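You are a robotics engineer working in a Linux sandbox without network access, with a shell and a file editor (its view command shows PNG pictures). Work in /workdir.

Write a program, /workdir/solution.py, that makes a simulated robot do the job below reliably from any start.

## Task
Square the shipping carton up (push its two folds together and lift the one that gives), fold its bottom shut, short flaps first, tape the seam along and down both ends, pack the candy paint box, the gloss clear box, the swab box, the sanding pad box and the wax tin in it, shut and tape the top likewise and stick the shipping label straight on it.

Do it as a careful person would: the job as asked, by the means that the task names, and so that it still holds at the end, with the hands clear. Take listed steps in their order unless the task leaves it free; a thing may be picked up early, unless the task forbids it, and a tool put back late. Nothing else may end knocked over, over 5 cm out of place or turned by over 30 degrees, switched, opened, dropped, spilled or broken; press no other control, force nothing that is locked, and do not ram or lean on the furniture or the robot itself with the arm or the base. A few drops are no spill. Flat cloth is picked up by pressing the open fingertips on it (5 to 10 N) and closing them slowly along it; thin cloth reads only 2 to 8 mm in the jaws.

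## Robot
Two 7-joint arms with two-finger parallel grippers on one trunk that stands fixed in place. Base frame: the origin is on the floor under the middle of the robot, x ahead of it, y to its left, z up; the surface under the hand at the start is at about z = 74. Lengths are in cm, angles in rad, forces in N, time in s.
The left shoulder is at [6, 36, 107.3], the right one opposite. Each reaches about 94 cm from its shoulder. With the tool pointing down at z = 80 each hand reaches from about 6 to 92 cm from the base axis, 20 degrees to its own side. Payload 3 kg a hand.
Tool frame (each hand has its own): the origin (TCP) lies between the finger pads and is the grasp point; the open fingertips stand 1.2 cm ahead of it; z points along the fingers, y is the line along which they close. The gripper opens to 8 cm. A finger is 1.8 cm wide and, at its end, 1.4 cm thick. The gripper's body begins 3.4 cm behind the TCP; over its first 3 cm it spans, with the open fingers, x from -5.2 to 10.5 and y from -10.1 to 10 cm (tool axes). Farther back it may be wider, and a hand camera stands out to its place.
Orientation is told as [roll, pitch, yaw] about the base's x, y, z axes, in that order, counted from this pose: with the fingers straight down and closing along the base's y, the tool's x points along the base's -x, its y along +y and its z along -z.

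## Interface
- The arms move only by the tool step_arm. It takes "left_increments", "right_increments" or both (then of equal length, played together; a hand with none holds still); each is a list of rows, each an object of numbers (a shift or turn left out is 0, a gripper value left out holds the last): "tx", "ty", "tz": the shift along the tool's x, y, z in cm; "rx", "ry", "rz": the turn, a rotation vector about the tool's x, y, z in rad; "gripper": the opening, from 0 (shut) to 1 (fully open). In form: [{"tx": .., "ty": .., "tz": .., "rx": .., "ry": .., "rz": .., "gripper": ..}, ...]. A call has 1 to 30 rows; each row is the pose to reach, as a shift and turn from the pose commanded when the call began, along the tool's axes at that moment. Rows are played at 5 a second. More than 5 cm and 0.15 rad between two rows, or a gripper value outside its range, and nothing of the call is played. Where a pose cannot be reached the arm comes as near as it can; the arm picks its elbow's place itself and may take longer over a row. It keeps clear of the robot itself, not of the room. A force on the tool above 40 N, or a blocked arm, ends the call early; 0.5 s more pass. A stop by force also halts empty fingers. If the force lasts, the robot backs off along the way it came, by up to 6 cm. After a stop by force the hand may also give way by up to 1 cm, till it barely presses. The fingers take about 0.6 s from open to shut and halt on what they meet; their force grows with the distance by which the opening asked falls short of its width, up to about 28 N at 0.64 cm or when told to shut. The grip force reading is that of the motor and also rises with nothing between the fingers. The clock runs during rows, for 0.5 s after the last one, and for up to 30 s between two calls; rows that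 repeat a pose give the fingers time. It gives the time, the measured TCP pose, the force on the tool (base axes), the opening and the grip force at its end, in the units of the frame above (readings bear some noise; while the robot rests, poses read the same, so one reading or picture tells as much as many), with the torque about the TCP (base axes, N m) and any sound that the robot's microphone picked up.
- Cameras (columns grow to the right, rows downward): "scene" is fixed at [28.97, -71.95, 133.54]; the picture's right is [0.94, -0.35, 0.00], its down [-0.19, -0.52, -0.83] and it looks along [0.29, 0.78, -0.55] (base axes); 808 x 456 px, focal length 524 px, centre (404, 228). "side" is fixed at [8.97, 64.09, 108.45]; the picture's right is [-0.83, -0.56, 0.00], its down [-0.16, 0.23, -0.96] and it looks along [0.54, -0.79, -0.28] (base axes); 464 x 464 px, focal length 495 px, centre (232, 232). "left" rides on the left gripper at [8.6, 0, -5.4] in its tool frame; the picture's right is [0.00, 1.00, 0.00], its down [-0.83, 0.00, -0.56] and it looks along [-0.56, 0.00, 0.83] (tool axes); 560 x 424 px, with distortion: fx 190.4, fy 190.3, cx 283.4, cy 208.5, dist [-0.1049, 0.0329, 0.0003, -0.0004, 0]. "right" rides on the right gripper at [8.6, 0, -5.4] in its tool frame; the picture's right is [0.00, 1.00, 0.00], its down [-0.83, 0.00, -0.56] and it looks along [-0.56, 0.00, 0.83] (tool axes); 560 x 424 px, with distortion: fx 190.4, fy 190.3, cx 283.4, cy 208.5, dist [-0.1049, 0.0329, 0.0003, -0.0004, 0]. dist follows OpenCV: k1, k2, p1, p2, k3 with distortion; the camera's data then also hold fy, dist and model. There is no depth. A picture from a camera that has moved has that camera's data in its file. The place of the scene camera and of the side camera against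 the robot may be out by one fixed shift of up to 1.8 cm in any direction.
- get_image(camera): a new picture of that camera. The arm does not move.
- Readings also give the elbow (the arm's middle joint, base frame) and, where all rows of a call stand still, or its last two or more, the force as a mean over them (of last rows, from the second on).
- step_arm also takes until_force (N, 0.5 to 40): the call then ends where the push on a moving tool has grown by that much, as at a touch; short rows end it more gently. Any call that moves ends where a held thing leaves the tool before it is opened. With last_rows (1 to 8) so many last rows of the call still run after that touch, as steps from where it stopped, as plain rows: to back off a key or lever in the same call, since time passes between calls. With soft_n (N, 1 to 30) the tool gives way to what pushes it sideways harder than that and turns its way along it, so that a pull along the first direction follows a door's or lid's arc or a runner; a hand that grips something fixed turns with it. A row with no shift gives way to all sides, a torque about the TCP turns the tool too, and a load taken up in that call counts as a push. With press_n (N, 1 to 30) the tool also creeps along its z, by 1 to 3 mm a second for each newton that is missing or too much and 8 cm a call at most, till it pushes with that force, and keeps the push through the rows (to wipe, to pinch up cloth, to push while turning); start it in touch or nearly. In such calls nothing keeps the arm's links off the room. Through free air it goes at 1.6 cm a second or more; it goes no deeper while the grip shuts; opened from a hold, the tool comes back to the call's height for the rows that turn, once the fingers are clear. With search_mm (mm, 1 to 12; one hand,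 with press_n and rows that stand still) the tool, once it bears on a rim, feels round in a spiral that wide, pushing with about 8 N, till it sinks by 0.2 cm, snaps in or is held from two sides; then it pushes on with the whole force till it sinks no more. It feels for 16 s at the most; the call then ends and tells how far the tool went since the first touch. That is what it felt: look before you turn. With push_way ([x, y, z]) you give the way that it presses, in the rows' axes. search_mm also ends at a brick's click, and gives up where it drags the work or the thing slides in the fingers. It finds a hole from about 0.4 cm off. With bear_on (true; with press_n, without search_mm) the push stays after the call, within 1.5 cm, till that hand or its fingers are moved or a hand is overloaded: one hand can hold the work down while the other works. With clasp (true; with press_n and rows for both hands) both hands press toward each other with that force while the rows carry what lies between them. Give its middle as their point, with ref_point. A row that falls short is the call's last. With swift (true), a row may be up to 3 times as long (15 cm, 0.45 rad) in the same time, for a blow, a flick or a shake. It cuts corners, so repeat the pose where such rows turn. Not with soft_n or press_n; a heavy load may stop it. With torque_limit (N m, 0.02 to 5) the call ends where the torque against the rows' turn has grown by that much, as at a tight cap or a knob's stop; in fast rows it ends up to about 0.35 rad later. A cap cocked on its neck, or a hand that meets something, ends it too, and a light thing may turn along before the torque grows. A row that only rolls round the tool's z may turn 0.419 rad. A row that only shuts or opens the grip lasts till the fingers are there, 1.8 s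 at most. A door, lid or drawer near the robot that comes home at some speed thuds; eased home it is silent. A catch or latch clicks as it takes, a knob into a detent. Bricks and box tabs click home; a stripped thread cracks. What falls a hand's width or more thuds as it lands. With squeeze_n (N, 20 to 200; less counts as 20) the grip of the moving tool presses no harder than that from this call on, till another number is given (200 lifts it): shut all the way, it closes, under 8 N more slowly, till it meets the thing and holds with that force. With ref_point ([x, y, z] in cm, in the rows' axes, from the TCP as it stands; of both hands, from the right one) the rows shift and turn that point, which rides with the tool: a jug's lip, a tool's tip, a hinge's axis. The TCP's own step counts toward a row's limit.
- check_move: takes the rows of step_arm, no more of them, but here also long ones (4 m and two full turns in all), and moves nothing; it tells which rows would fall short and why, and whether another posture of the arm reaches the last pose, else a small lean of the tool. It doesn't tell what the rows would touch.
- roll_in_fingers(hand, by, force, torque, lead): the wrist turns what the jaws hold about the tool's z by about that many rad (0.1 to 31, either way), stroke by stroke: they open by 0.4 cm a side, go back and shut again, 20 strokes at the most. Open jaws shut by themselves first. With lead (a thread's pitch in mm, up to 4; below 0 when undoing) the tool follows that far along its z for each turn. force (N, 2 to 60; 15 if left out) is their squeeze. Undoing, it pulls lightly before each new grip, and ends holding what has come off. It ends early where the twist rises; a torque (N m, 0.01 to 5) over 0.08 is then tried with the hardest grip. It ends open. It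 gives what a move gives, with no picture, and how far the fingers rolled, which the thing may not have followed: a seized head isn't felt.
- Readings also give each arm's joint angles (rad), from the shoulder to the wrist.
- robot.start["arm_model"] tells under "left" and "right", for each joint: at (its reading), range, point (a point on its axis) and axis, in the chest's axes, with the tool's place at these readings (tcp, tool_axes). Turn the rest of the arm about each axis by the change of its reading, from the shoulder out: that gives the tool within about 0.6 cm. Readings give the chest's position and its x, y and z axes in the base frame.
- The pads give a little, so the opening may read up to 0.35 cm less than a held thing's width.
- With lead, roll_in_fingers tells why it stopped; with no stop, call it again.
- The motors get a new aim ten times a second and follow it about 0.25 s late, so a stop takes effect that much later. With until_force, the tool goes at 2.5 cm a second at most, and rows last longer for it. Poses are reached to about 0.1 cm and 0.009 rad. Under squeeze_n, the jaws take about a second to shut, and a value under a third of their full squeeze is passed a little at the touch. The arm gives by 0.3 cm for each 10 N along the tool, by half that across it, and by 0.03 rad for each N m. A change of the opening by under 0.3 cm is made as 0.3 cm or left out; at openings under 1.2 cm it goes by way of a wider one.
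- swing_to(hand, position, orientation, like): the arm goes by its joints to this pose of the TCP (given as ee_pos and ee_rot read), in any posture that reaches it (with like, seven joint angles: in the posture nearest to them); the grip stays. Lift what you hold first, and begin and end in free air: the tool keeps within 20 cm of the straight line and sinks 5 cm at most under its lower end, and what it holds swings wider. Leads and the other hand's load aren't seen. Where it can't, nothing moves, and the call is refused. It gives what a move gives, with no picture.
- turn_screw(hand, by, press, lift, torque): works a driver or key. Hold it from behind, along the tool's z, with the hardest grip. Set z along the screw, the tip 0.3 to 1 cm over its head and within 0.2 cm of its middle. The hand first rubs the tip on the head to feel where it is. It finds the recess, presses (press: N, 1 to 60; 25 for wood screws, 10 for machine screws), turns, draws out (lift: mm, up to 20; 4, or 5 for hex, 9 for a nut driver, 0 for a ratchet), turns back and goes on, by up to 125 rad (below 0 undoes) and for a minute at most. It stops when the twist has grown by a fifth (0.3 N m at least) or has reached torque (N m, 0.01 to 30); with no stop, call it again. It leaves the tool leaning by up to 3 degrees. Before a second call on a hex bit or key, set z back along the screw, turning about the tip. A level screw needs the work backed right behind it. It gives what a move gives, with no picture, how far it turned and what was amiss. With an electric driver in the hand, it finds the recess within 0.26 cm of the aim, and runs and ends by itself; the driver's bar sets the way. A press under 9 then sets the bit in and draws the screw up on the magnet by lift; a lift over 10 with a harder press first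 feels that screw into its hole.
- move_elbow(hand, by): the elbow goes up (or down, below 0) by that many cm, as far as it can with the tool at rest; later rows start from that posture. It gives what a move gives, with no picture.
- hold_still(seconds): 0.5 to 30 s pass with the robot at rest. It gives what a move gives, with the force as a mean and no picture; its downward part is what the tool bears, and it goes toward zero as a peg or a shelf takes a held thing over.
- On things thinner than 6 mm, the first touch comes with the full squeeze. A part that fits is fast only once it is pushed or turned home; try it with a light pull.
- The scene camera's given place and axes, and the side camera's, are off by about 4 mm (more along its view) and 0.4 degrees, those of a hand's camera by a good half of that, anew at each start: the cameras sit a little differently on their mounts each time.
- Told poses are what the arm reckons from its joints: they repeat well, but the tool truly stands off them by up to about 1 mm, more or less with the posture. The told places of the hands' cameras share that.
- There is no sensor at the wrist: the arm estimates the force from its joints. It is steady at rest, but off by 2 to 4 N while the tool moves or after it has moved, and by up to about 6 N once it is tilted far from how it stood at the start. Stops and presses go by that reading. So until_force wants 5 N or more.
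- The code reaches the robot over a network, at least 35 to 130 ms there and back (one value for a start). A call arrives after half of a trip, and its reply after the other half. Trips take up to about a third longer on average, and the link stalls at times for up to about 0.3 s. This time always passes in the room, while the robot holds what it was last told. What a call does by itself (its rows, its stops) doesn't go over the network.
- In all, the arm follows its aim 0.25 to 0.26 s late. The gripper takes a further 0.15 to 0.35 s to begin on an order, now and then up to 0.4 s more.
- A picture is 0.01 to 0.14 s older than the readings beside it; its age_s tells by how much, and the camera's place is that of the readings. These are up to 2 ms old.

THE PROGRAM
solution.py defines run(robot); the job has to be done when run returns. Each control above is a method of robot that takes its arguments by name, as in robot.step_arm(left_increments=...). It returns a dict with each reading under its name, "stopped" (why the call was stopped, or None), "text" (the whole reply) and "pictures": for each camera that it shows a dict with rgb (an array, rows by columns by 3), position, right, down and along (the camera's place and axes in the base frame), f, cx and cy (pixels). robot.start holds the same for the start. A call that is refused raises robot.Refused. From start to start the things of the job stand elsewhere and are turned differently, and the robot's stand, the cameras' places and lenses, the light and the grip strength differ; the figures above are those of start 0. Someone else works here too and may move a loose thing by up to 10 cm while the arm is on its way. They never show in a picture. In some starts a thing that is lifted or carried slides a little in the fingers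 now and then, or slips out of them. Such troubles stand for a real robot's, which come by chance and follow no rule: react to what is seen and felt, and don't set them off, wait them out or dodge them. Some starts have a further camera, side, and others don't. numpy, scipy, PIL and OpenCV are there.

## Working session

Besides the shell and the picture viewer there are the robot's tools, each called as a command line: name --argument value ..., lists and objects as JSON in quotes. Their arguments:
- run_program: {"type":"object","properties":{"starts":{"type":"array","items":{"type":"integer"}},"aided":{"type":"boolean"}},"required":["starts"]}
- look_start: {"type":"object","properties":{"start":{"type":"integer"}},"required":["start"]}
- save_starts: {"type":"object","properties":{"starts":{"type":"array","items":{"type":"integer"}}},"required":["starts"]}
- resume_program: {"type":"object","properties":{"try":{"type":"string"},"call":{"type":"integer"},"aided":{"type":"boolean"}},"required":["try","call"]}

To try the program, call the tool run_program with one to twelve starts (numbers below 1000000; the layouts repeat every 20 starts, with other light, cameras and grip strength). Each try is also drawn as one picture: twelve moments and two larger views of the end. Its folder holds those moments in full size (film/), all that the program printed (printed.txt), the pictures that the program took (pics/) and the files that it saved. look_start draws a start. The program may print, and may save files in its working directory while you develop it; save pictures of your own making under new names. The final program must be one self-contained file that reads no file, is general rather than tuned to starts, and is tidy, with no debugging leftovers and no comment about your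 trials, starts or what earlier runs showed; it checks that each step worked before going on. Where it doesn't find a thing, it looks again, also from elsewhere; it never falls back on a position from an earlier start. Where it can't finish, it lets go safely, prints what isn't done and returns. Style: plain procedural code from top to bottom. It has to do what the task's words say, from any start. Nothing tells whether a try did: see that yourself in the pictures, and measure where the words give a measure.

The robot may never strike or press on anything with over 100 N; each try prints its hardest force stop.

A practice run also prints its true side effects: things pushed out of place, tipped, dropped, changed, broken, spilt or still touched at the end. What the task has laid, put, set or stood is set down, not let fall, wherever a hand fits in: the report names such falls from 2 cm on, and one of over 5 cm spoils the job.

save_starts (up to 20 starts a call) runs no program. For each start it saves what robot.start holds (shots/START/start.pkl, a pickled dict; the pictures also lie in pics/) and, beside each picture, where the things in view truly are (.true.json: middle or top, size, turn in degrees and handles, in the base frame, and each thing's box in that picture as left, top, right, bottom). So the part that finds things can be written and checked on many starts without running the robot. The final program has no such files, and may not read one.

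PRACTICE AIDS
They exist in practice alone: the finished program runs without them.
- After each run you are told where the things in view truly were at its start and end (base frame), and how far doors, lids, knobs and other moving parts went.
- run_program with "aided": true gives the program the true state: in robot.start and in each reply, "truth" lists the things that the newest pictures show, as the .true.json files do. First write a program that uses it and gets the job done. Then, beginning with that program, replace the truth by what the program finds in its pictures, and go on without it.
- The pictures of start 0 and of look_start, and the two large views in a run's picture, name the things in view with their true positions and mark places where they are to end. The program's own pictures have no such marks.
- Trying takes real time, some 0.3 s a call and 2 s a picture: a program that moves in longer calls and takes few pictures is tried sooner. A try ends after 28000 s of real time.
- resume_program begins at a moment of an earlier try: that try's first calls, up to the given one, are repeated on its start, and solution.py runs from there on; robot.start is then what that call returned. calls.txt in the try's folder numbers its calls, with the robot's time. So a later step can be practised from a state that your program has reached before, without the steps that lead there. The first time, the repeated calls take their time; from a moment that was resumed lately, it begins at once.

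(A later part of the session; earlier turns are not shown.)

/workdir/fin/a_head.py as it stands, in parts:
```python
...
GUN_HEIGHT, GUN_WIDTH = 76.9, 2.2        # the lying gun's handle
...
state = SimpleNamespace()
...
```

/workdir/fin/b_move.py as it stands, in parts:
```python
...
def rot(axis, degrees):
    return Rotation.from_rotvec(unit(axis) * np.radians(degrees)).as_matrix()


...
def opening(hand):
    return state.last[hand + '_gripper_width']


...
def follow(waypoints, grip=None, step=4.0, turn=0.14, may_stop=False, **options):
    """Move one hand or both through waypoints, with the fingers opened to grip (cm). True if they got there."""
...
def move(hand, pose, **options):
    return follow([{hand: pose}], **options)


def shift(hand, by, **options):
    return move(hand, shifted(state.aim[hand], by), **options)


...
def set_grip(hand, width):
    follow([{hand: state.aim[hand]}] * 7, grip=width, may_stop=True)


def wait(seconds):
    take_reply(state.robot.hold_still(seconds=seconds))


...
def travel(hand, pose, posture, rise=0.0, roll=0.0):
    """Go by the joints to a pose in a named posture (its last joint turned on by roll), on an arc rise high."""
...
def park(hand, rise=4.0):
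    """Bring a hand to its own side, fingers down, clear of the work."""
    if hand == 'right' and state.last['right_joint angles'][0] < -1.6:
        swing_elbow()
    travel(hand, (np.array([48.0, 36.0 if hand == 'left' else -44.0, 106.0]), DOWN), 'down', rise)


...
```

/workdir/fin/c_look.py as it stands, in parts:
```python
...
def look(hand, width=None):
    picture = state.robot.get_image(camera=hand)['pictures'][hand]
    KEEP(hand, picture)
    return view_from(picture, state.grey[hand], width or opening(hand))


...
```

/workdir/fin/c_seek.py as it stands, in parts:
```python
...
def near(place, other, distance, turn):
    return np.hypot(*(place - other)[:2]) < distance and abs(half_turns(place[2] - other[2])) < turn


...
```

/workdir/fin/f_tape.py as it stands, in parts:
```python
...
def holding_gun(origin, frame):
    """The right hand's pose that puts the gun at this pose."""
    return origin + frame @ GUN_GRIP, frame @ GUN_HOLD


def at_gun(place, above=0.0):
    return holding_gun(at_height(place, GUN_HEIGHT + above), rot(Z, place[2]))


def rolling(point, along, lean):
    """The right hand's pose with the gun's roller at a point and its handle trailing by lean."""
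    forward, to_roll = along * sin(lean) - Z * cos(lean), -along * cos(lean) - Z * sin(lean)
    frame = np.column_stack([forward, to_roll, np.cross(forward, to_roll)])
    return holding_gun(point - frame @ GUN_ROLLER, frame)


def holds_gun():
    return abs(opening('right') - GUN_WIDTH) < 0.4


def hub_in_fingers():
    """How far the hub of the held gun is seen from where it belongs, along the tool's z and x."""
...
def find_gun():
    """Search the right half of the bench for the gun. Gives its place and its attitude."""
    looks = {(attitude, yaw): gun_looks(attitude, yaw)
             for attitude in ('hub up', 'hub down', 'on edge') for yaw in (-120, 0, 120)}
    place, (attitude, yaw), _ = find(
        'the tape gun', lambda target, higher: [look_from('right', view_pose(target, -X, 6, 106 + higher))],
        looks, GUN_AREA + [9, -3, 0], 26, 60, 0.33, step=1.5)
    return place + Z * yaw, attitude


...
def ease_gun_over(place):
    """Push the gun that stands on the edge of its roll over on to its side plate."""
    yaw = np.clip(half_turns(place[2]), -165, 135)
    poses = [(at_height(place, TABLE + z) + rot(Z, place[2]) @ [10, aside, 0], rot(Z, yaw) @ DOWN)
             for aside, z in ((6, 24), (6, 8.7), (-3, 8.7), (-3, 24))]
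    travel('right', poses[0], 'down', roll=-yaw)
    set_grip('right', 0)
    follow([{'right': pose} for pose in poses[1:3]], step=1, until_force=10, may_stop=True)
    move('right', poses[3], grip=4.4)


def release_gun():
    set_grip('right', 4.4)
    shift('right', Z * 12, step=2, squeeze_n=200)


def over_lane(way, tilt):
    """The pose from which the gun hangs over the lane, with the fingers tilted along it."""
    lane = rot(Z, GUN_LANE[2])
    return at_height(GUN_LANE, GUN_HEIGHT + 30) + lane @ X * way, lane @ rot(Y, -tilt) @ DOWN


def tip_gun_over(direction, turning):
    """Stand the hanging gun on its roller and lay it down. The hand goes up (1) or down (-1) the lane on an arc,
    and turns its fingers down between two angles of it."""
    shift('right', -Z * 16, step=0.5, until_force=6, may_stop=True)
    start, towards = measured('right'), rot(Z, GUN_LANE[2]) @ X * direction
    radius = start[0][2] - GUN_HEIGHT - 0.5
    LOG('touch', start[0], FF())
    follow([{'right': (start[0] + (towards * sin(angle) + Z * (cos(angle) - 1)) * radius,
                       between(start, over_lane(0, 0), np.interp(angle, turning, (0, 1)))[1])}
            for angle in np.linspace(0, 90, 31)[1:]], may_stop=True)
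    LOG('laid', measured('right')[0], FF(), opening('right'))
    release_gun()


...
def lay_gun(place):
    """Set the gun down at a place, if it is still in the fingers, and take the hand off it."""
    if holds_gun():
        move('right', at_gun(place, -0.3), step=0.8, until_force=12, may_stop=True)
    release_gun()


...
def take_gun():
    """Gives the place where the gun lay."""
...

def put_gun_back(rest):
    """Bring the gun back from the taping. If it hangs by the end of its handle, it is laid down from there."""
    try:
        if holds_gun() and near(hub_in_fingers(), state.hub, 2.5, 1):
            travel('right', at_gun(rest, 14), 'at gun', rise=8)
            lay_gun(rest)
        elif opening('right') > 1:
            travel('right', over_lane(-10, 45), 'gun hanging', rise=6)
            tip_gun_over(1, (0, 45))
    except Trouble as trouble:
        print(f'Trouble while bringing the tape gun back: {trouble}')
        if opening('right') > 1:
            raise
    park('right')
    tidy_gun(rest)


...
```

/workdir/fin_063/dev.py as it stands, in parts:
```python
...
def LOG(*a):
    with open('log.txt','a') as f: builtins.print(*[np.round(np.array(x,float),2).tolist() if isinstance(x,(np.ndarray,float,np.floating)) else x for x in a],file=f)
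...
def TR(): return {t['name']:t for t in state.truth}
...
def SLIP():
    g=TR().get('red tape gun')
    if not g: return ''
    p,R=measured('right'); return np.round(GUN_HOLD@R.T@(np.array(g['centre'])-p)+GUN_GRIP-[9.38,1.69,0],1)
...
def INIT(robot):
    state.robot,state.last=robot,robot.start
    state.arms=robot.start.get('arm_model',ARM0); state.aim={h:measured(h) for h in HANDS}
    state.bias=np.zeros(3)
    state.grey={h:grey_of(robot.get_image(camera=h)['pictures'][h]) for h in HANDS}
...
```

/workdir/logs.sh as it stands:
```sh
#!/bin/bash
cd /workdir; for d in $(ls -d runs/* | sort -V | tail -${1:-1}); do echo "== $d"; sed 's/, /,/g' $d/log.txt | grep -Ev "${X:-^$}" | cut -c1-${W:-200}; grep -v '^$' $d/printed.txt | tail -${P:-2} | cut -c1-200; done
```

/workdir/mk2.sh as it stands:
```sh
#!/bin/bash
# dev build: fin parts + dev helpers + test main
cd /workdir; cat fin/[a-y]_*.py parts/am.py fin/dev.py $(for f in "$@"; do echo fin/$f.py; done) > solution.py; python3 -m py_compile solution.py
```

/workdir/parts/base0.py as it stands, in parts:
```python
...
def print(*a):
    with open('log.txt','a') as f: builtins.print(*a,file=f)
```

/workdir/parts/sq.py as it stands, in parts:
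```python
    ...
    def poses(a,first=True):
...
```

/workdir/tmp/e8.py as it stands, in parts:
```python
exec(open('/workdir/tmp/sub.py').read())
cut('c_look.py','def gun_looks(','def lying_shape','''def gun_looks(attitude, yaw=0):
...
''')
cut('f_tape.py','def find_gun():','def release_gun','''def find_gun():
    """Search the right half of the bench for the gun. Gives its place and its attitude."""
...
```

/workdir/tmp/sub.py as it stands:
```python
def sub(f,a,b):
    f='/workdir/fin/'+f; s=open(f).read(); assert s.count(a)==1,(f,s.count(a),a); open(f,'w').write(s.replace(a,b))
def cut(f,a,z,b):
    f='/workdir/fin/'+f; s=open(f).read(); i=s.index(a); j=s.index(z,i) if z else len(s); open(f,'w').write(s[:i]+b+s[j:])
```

```bash
cd /workdir; W=200 ./logs.sh 1 | head -40
```

```text
== runs/067_start1
 v1 the tape gun ('on edge',120) [55.1,-75.7,-16.0] q .14 .13 .12 .04 .18 .18 .20 .16 .24 err [-0.8,3.8,61.0]
 v2 the tape gun ('on edge',120) [54.9,-75.4,-17.2] q .14 .12 .12 .04 .14 .14 .19 .14 .25 err [-1.0,4.1,59.8]
 v3 the tape gun ('on edge',120) [55.2,-77.3,-17.6] q .13 .11 .11 .05 .16 .16 .20 .18 .35 err [-0.7,2.2,59.4]
 v4 the tape gun ('on edge',120) [55.1,-75.7,-16.0] q .16 .13 .13 .06 .17 .19 .21 .16 .26 err [-0.8,3.8,61.0]
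 v5 the tape gun ('on edge',120) [54.9,-75.3,-17.0] q .14 .12 .12 .06 .14 .14 .19 .14 .25 err [-1.0,4.2,60.0]
 v6 the tape gun ('on edge',120) [55.2,-77.3,-17.6] q .13 .13 .12 .05 .17 .17 .20 .18 .35 err [-0.7,2.2,59.4]
 v7 the tape gun ('hub up',120) [59.7,-78.9,-44.2] q .22 .13 .24 .04 .17 .18 .16 .18 .20 err [-0.4,-0.8,46.8]
 v8 the tape gun ('hub up',120) [60.0,-77.5,-40.8] q .20 .13 .22 .04 .15 .15 .18 .20 .20 err [-0.1,0.6,50.2]
 v9 the tape gun ('on edge',120) [59.9,-77.7,-31.1] q .20 .13 .13 .04 .17 .17 .15 .18 .36 err [-0.2,0.4,59.9]
!! stopped in row 25 (right hand): the force on the tool changed by as much as was asked; the commanded pose now lies on the row's line,as far along as the tool got []
 v10 the tape gun ('hub up',-120) [63.7,-62.0,20.2] q .22 .12 .21 .05 .18 .18 .17 .13 .20 err [0.0,16.3,-67.8]
 v11 the tape gun ('hub up',120) [63.5,-77.9,-41.1] q .21 .13 .22 .05 .14 .14 .15 .18 .21 err [-0.2,0.4,50.9]
 v12 the tape gun ('hub up',120) [63.7,-77.0,-40.6] q .19 .12 .22 .04 .16 .16 .16 .15 .21 err [-0.0,1.3,51.4]
 v13 the tape gun ('hub up',120) [63.5,-78.1,-41.0] q .22 .13 .24 .07 .18 .14 .17 .13 .18 err [-0.2,0.2,51.0]
EXC find:raise Trouble(name + ' was not found') < find_gun:place,(attitude,yaw),_ = find( < tidy_gun:place,attitude = find_gun() < reach_for_gun:place = tidy_gun(GUN_AREA) Trouble('the tape gun was no
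    1314.9 left [47.98,35.95,106.0] [0.02,-0.37,-0.02,2.49,-0.0,1.02,0.0] w5.96 right [52.57,-57.99,110.99] [-0.14,-0.13,-0.29,2.11,-0.04,1.15,-0.42] w4.42 L[-0.2,-1.0,-0.3] R[2.1,-0.9,-1.4] 
~~~~~^^
  File "solution.py",line 923,in find_gun
    place,(attitude,yaw),_ = find(
                                ~~~~^
        'the tape gun',lambda target,higher: [look_from('right',view_pose(target,-X,6,106 + higher))],
        ^^^^^^^^^^^^^^^^^^^^^^^^^^^^^^^^^^^^^^^^^^^^^^^^^^^^^^^^^^^^^^^^^^^^^^^^^^^^^^^^^^^^^^^^^^^^^^^^^^^^
        looks,GUN_AREA + [9,-3,0],26,60,0.33,step=1.5)
        ^^^^^^^^^^^^^^^^^^^^^^^^^^^^^^^^^^^^^^^^^^^^^^^^^^^^^
  File "solution.py",line 524,in find
    raise Trouble(name + ' was not found')
<run_path>.Trouble: the tape gun was not found
## end 1314.9
```

```bash
cd /workdir && python3 - <<'E'
exec(open('/workdir/tmp/sub.py').read())
cut('f_tape.py',"             for aside, z in ((6, 24)","def release_gun","""             for aside, z in ((6, 24), (6, 7.7), (4.2, 7.7), (0.5, 10.6), (-3, 11), (-3, 24))]
    travel('right', poses[0], 'down', roll=-yaw)
    set_grip('right', 0)
    follow([{'right': pose} for pose in poses[1:-1]], step=1, until_force=10, may_stop=True)
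    move('right', poses[-1], grip=4.4)


""")
sub('f_tape.py',"GUN_AREA + [9, -3, 0], 26, 60","GUN_AREA + [9, -4, 0], 29, 60")
E
cat > fin/t2.py <<'E'
def GUN(tag):
    look('right'); g=TR().get('red tape gun'); LOG('gun',tag,state.last['time_s'],g and (g['centre'],g['yaw'],g['tilt']),state.heard); state.heard=''
def main(robot):
    INIT(robot); park('left'); park('right')
    along=rot(Z,10)@Y
    for test in 'slid','edge':
        rest=take_gun(); GUN('taken')
        if test=='slid':
            travel('right', rolling(np.array([54,-28,90.]),along,42), 'taping high', rise=7)
            move('right', rolling(np.array([52,-45,83.5]),along,-6))
            a=state.aim['right']; state.robot.step_arm(right_increments=[{'gripper':2.5/8}]*2+[{'gripper':0}]*5); wait(.5)
            shift('right',Z*10); look('right'); LOG('slid',SLIP(),opening('right'))
            move('right', rolling(np.array([54,-33,98.]),along,42)); GUN('slid')
            put_gun_back(rest); GUN('back')
        else:
            F=rot(Z,10)@rot(Y,-21)@rot(X,-50)
            move('right',holding_gun(np.array([43,-50,90.]),F),step=2,turn=.08)
            F=rot(Z,10)@rot(Y,-21)@rot(X,-75)
            move('right',holding_gun(np.array([43,-50,83.]),F),step=1,turn=.05,until_force=8,may_stop=True)
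            shift('right',-Z*6,step=.5,until_force=6,may_stop=True)
            set_grip('right',7); shift('right',-state.aim['right'][1][:,2]*8); shift('right',Z*14); GUN('edge')
            put_gun_back(rest); GUN('back')
E
./mk2.sh t2
```

```text
(no output)
```

run_program --starts '[3]' --aided true

```text
start 3: the program ran to its end; ended at 198 s after 95 calls; force stops 0; side effects: none; picture: runs/068_start3/film.png
truly, at the start (base frame, cm): shipping carton middle [46.2, -11.1, 74.2], turned -90.0 degrees; candy paint box middle [38.7, 23.3, 76.7], turned 7.0 degrees; shipping carton inside top [41.8, -11.1, 82.8], turned -90.0 degrees; gloss clear box middle [54.6, 25.3, 76.7], turned 7.0 degrees; swab box middle [38.5, 13.2, 75.9], turned 7.0 degrees; sanding pad box middle [49.7, 14.6, 76.3], turned 7.0 degrees; wax tin middle [60.0, 15.9, 76.1], turned -83.0 degrees; shipping label middle [67.9, -29.1, 81.5], turned -97.0 degrees; shipping carton back wall middle [46.4, -28.1, 75.2], turned to 178.0 degrees (shut 90.0, open 0.0); goods board middle [48.3, 19.0, 74.4], turned -83.0 degrees; shipping carton back top flap middle [55.7, -28.0, 75.2], turned to 0.0 degrees (shut 90.0, open 0.0); shipping carton left wall middle [46.2, -7.6, 74.9], turned to 2.0 degrees (shut 90.0, open 0.0); shipping carton front top flap middle [55.6, -11.0, 74.2], turned to 0.0 degrees (shut 90.0, open 0.0); shipping carton left top flap middle [55.2, -7.5, 74.9], turned to 0.0 degrees (shut 90.0, open 0.0); shipping carton right wall middle [46.4, -31.6, 74.5], turned to 2.0 degrees (shut 90.0, open 0.0); shipping carton back bottom flap middle [37.0, -28.1, 75.2], turned to 0.0 degrees (shut 90.0, open 0.0)
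truly, at the end (base frame, cm): shipping carton middle [48.6, -7.9, 74.2], turned -101.0 degrees; candy paint box middle [38.7, 23.3, 76.7], turned 7.0 degrees; shipping carton inside top [44.2, -7.0, 82.8], turned -101.0 degrees; gloss clear box middle [54.6, 25.3, 76.7], turned 7.0 degrees; swab box middle [38.5, 13.2, 75.9], turned 7.0 degrees; sanding pad box middle [49.7, 14.6, 76.3], turned 7.0 degrees; wax tin middle [60.0, 15.9, 76.1], turned -83.0 degrees; shipping label middle [67.9, -29.1, 81.5], turned -97.0 degrees; red tape gun middle [40.5, -53.6, 77.1], turned 25.0 degrees; shipping carton right wall middle [44.7, -28.0, 74.5], turned to 2.0 degrees (shut 90.0, open 0.0); shipping carton right bottom flap middle [35.9, -26.3, 74.5], turned to 0.2 degrees (shut 90.0, open 0.0); shipping carton right top flap middle [53.6, -29.7, 74.5], turned to -0.1 degrees (shut 90.0, open 0.0); shipping carton back wall middle [45.4, -24.6, 75.2], turned to 178.0 degrees (shut 90.0, open 0.0); shipping carton back bottom flap middle [36.2, -22.8, 75.2], turned to 0.0 degrees (shut 90.0, open 0.0); shipping carton back top flap middle [54.6, -26.3, 75.1], turned to 0.5 degrees (shut 90.0, open 0.0); goods board middle [48.3, 19.0, 74.4], turned -83.0 degrees
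truly, parts that move: shipping carton back wall turns from 90 (shut) to 0 (open) degrees: 178 at the start, 178 to 178 on the way, 178 at the end; shipping carton back top flap turns from 90 (shut) to 0 (open) degrees: 0 at the start, 0 to 0.5 on the way, 0.5 at the end; shipping carton left wall turns from 90 (shut) to 0 (open) degrees: 2 at the start, 2 to 2 on the way, 2 at the end; shipping carton front top flap turns from 90 (shut) to 0 (open) degrees: 0 at the start, 0 to 0 on the way, 0 at the end; shipping carton left top flap turns from 90 (shut) to 0 (open) degrees: 0 at the start, 0 to 0 on the way, 0 at the end; shipping carton right wall turns from 90 (shut) to 0 (open) degrees: 2 at the start, 2 to 2 on the way, 2 at the end; shipping carton back bottom flap turns from 90 (shut) to 0 (open) degrees: 0 at the start, 0 to 0 on the way, 0 at the end; shipping carton front bottom flap turns from 90 (shut) to 0 (open) degrees: 0 at the start, 0 to 0 on the way, 0 at the end
```

```bash
cd /workdir; W=200 ./logs.sh 1 | head -40
```

```text
== runs/068_start3
 v1 the tape gun ('hub up',0) [41.9,-49.8,4.1] q .38 .68 .38 .17 .12 .24 .24 .23 .18 err [0.4,0.2,0.1]
 v2 the tape gun near [41.6,-49.9,4.1] q .79 err [0.1,0.1,0.1]
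hub [-0.44,0.31] 0.88 2.2 [-0.1,0.1,0.1]
hub [-0.44,0.25] 0.95 2.2 [-0.2,-0.0,0.1]
gun taken 33.9 ([50.6,-47.5,88.9],4.0,1) 
!! refused right 1 [-2.19,0.86,1.49,2.64,-1.81,-0.05,-0.95]
slid [8.1,0.0,-0.1] 2.2
gun slid 53.7 ([55.3,-40.9,99.0],102.0,89) 
hub [-3.88,-4.0] 0.25 2.2 [8.1,-0.1,0.0]
!! stopped in row 13 (right hand): the force on the tool changed by as much as was asked; the commanded pose now lies on the row's line,as far along as the tool got []
touch [42.05,-64.04,101.48] L[-0.2,-0.6,-1.3] R[-2.0,1.1,-4.8]
laid [59.17,-47.01,77.83] L[0.4,0.9,-0.8] R[0.1,0.5,5.7] 2.2
 v9 the tape gun ('hub up',-120) [56.8,-49.4,-14.2] q .64 .46 .41 .16 .12 .16 .22 .28 .18 err [-0.1,-0.2,-59.2]
 v10 the tape gun near [56.5,-49.5,-134.0] q .78 err [-0.4,-0.3,1.0]
!! stopped in row 13 (right hand): the force on the tool changed by as much as was asked; the commanded pose now lies on the row's line,as far along as the tool got []
 v11 the tape gun ('hub up',0) [43.1,-43.8,-34.1] q .38 .67 .38 .17 .13 .25 .28 .22 .26 err [0.5,0.1,-0.1]
 v12 the tape gun near [43.2,-44.1,-33.5] q .75 err [0.6,-0.2,0.5]
 v13 the tape gun ('hub up',0) [41.5,-49.8,5.1] q .38 .67 .38 .17 .12 .24 .22 .28 .18 err [0.4,0.2,0.1]
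gun back 148.3 ([50.2,-47.5,76.9],5.0,0) 
 v15 the tape gun ('hub up',0) [41.5,-49.8,5.1] q .39 .68 .38 .16 .13 .24 .16 .28 .18 err [0.4,0.2,0.1]
 v16 the tape gun near [41.1,-49.9,5.1] q .80 err [0.0,0.1,0.1]
hub [-0.38,0.31] 0.89 2.2 [-0.1,0.1,0.0]
hub [-0.34,0.34] 0.84 2.2 [-0.0,0.1,0.0]
gun taken 183.8 ([50.2,-47.3,88.8],5.0,0) 
!! stopped in row 4 (right hand): the force on the tool changed by as much as was asked; the commanded pose now lies on the row's line,as far along as the tool got []
!! None ["right hand out of reach,approached as far as the arm can: row 4 (row 4: the arm would meet the robot's body; short by 1.6 cm and 0.0 rad)"]
EXC follow:raise Trouble('a move ended early: ' + (stop or 'o < move:return follow([{hand: pose}],**options) < shift:return move(hand,shifted(state.aim[hand],by),** < main:set_grip('right',7); shift('
    197.7 left [48.0,36.0,106.0] [0.04,-0.37,-0.04,2.49,-0.01,1.03,0.01] w8.0 right [41.79,-42.68,96.48] [-0.35,-0.25,0.7,3.03,-1.95,1.28,-1.34] w6.96 L[-0.9,-0.5,-0.9] R[-0.3,1.2,0.3] 
~~~^^^^^^^
  File "solution.py",line 1453,in main
    set_grip('right',7); shift('right',-state.aim['right'][1][:,2]*8); shift('right',Z*14); GUN('edge')
                                                                       ~~~~~^^^^^^^^^^^^^^
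  File "solution.py",line 194,in shift
    return move(hand,shifted(state.aim[hand],by),**options)
  File "solution.py",line 190,in move
    return follow([{hand: pose}],**options)
  File "solution.py",line 185,in follow
    raise Trouble('a move ended early: ' + (stop or 'out of reach'))
<run_path>.Trouble: a move ended early: out of reach
```

```bash
cd /workdir && cat > fin/t2.py <<'E'
def GUN(tag):
    look('right'); g=TR().get('red tape gun'); LOG('gun',tag,state.last['time_s'],g and (g['centre'],g['yaw'],g['tilt']),state.heard); state.heard=''
def main(robot):
    INIT(robot); park('left'); park('right')
    along=rot(Z,10)@Y
    for lean in 45,30:
        rest=take_gun(); GUN('taken')
        travel('right', rolling(np.array([54,-28,90.]),along,42), 'taping high', rise=7)
        move('right', rolling(np.array([50,-36,79 if lean==45 else 88]),along,lean))
        set_grip('right',4); wait(2); GUN('dropped')
        shift('right',Z*10)
        try: put_gun_back(rest); GUN('back')
        except Trouble as e: LOG(e); return
E
./mk2.sh t2
```

```text
(no output)
```

run_program --starts '[1]' --aided true

```text
start 1: the program ran to its end; ended at 314 s after 135 calls; force stops 2, the hardest at 55 N; side effects: none; picture: runs/069_start1/film.png
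truly, at the start (base frame, cm): shipping carton middle [43.8, -8.6, 74.2], turned -90.0 degrees; candy paint box middle [42.9, 25.0, 76.7], turned -1.0 degrees; shipping carton inside top [39.4, -8.6, 82.8], turned -90.0 degrees; gloss clear box middle [58.9, 24.6, 76.7], turned -1.0 degrees; swab box middle [41.1, 15.0, 75.9], turned -1.0 degrees; sanding pad box middle [52.4, 14.7, 76.3], turned -1.0 degrees; wax tin middle [62.8, 14.5, 76.1], turned -91.0 degrees; shipping label middle [71.4, -27.0, 81.5], turned -104.0 degrees; goods board middle [51.7, 19.2, 74.4], turned -91.0 degrees; shipping carton back top flap middle [53.2, -25.6, 75.2], turned to 0.0 degrees (shut 90.0, open 0.0); shipping carton back wall middle [43.8, -25.6, 75.2], turned to 178.0 degrees (shut 90.0, open 0.0); label feeder middle [74.0, -27.7, 77.7], turned -104.0 degrees; shipping carton front top flap middle [53.2, -8.6, 74.2], turned to 0.0 degrees (shut 90.0, open 0.0); shipping carton left top flap middle [52.8, -5.1, 74.9], turned to 0.0 degrees (shut 90.0, open 0.0); red tape gun middle [50.5, -44.4, 76.9], turned -1.0 degrees; shipping carton left wall middle [43.8, -5.1, 74.9], turned to 2.0 degrees (shut 90.0, open 0.0)
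truly, at the end (base frame, cm): shipping carton middle [42.3, -4.9, 74.2], turned -86.0 degrees; candy paint box middle [42.9, 25.0, 76.7], turned -1.0 degrees; shipping carton inside top [37.8, -5.2, 82.9], turned -86.0 degrees; gloss clear box middle [58.9, 24.6, 76.7], turned -1.0 degrees; swab box middle [41.1, 15.0, 75.9], turned -1.0 degrees; sanding pad box middle [52.4, 14.7, 76.3], turned -1.0 degrees; wax tin middle [62.8, 14.5, 76.1], turned -91.0 degrees; shipping label middle [71.4, -27.0, 81.5], turned -104.0 degrees; red tape gun middle [51.7, -44.5, 76.9], turned -1.0 degrees; goods board middle [51.7, 19.2, 74.4], turned -91.0 degrees; polishing cloth middle [68.8, -67.4, 75.7], its own corners [[69.6, -68.3, 74.1], [74.1, -58.9, 74.1], [71.4, -60.2, 77.4], [61.4, -80.6, 74.1]], 26% lying open; shipping carton right top flap middle [52.8, -24.6, 74.5], turned to 0.4 degrees (shut 90.0, open 0.0); shipping carton right wall middle [43.9, -25.3, 74.5], turned to 2.0 degrees (shut 90.0, open 0.0); label feeder middle [74.0, -27.7, 77.7], turned -104.0 degrees; shipping carton back top flap middle [52.9, -21.1, 75.2], turned to -0.1 degrees (shut 90.0, open 0.0); shipping carton back wall middle [43.6, -21.8, 75.2], turned to 178.0 degrees (shut 90.0, open 0.0)
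truly, parts that move: shipping carton back top flap turns from 90 (shut) to 0 (open) degrees: 0 at the start, -0.1 to 0.4 on the way, -0.1 at the end; shipping carton back wall turns from 90 (shut) to 0 (open) degrees: 178 at the start, 178 to 178 on the way, 178 at the end; shipping carton front top flap turns from 90 (shut) to 0 (open) degrees: 0 at the start, 0 to 0 on the way, 0 at the end; shipping carton left top flap turns from 90 (shut) to 0 (open) degrees: 0 at the start, 0 to 0 on the way, 0 at the end; shipping carton left wall turns from 90 (shut) to 0 (open) degrees: 2 at the start, 2 to 2 on the way, 2 at the end; shipping carton back bottom flap turns from 90 (shut) to 0 (open) degrees: 0 at the start, 0 to 0.4 on the way, 0.4 at the end; shipping carton right wall turns from 90 (shut) to 0 (open) degrees: 2 at the start, 2 to 2 on the way, 2 at the end; shipping carton right bottom flap turns from 90 (shut) to 0 (open) degrees: -0 at the start, -0 to -0 on the way, -0 at the end
```

```bash
cd /workdir; W=200 ./logs.sh 1 | head -40
```

```text
== runs/069_start1
 v1 the tape gun ('hub up',0) [41.1,-45.9,-1.1] q .40 .72 .41 .11 .18 .19 .28 .25 .18 err [-0.0,-0.0,-0.1]
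 v2 the tape gun near [41.6,-45.9,-0.8] q .87 err [0.5,-0.0,0.2]
hub [0.03,0.06] 1.0 2.18 [-0.4,0.1,-0.0]
hub [0.09,0.03] 1.0 2.18 [-0.4,0.0,-0.0]
gun taken 34.5 ([50.6,-44.5,88.9],-1.0,0) 
gun dropped 50.9 ([51.1,-44.7,82.2],103.0,90) 
touch [41.96,-64.08,90.94] L[-0.6,-1.1,-0.3] R[0.6,-2.0,-2.5]
!! stopped in row 27 (right hand): the force on the tool passed its limit at 46 N (the readings are from after the stop); the commanded pose is now the measured one []
laid [51.59,-54.94,81.9] L[-0.7,-0.4,-0.9] R[0.8,-0.5,3.3] 4.0
 v7 the tape gun ('on edge',120) [55.7,-61.3,-13.3] q .21 .15 .19 .11 .18 .18 .26 .19 .48 err [-0.4,0.1,60.7]
 v8 the tape gun ('hub up',0) [60.4,-59.3,64.0] q .35 .59 .59 .08 .18 .19 .22 .22 .36 err [-0.2,0.3,1.0]
 v9 the tape gun near [60.6,-59.6,63.8] q .85 err [0.0,0.0,0.8]
!! stopped in row 13 (right hand): the force on the tool changed by as much as was asked; the commanded pose now lies on the row's line,as far along as the tool got []
 v10 the tape gun ('hub up',0) [41.6,-46.0,-1.1] q .39 .71 .40 .10 .19 .21 .18 .25 .18 err [0.0,0.0,-0.1]
gun back 155.6 ([51.0,-44.4,76.9],-1.0,0) 
 v12 the tape gun ('hub up',0) [41.6,-46.0,-1.0] q .39 .72 .40 .11 .18 .19 .18 .25 .18 err [0.0,0.0,0.0]
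 v13 the tape gun near [42.1,-46.0,-0.8] q .87 err [0.5,0.0,0.2]
hub [0.03,0.12] 1.0 2.18 [-0.4,0.0,0.0]
hub [0.03,0.12] 1.0 2.18 [-0.4,-0.0,-0.0]
gun taken 190.7 ([51.0,-44.4,88.8],-1.0,1) 
gun dropped 205.3 ([51.2,-45.9,78.9],87.0,90) thud
touch [41.93,-64.01,90.89] L[-1.2,-1.3,0.0] R[-0.5,-0.7,-1.1]
!! stopped in row 29 (right hand): the force on the tool passed its limit at 55 N (the readings are from after the stop); the commanded pose is now the measured one []
laid [51.37,-54.7,80.74] L[-1.2,0.1,0.0] R[-1.0,-0.9,3.6] 4.03
 v18 the tape gun ('on edge',120) [50.2,-54.9,-33.9] q .17 .13 .24 .11 .18 .18 .24 .16 .56 err [-0.3,0.1,60.1]
 v19 the tape gun ('hub up',120) [58.0,-56.4,-60.6] q .35 .59 .59 .08 .18 .18 .19 .22 .39 err [-0.2,0.2,61.4]
 v20 the tape gun near [58.1,-56.7,58.9] q .86 err [-0.1,-0.1,0.9]
!! stopped in row 13 (right hand): the force on the tool changed by as much as was asked; the commanded pose now lies on the row's line,as far along as the tool got []
 v21 the tape gun ('hub up',0) [42.3,-46.0,-1.1] q .40 .71 .40 .11 .19 .19 .19 .26 .18 err [-0.0,-0.0,-0.1]
gun back 306.2 ([51.7,-44.5,76.9],-1.0,0) 
## end 306.2
```

```bash
cd /workdir && python3 - <<'E'
exec(open('/workdir/tmp/sub.py').read())
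sub('f_tape.py',"for angle in np.linspace(0, 90, 31)[1:]], may_stop=True)","for angle in np.linspace(0, 90, 31)[1:]], until_force=22, may_stop=True)")
sub('f_tape.py',"""def holds_gun():
    return abs(opening('right') - GUN_WIDTH) < 0.4""","""def holds_gun():
    return abs(opening('right') - GUN_WIDTH) < 1""")
cut('f_tape.py',"def put_gun_back","    park('right')\n    tidy",'''def put_gun_back(rest):
    """Bring the gun back from the taping. If it has slid to the end of its handle, it is laid down from there."""
    try:
        if holds_gun() and near(hub_in_fingers(), state.hub, 2.5, 1):
            travel('right', at_gun(rest, 14), 'at gun', rise=8)
            lay_gun(rest)
        elif holds_gun():
            travel('right', over_lane(-10, 45), 'gun hanging', rise=6)
            tip_gun_over(1, (0, 45))
    except Trouble as trouble:
        if holds_gun():
            raise
        print(f'The tape gun slipped out of the fingers: {trouble}')
''')
E
./mk2.sh; sed -n '/^def tape_seam/,$p' fin/f_tape.py
```

```text
def tape_seam(top):
    place = find_standing(top)[0]
    park('right')
    hold_flaps(place, top)
    rest = take_gun()
    try:
        run_tape(place, top)
    except Trouble:
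        back_off('left')
        park('left')
        shift('right', Z * 12, step=1, may_stop=True)
        raise
    finally:
        put_gun_back(rest)
    place, _, views = find_standing(top)
    if min(tape_along(views, place, top)) < TAPE_SHOWS:
        raise Trouble('the tape does not cover the seam and both ends')
```

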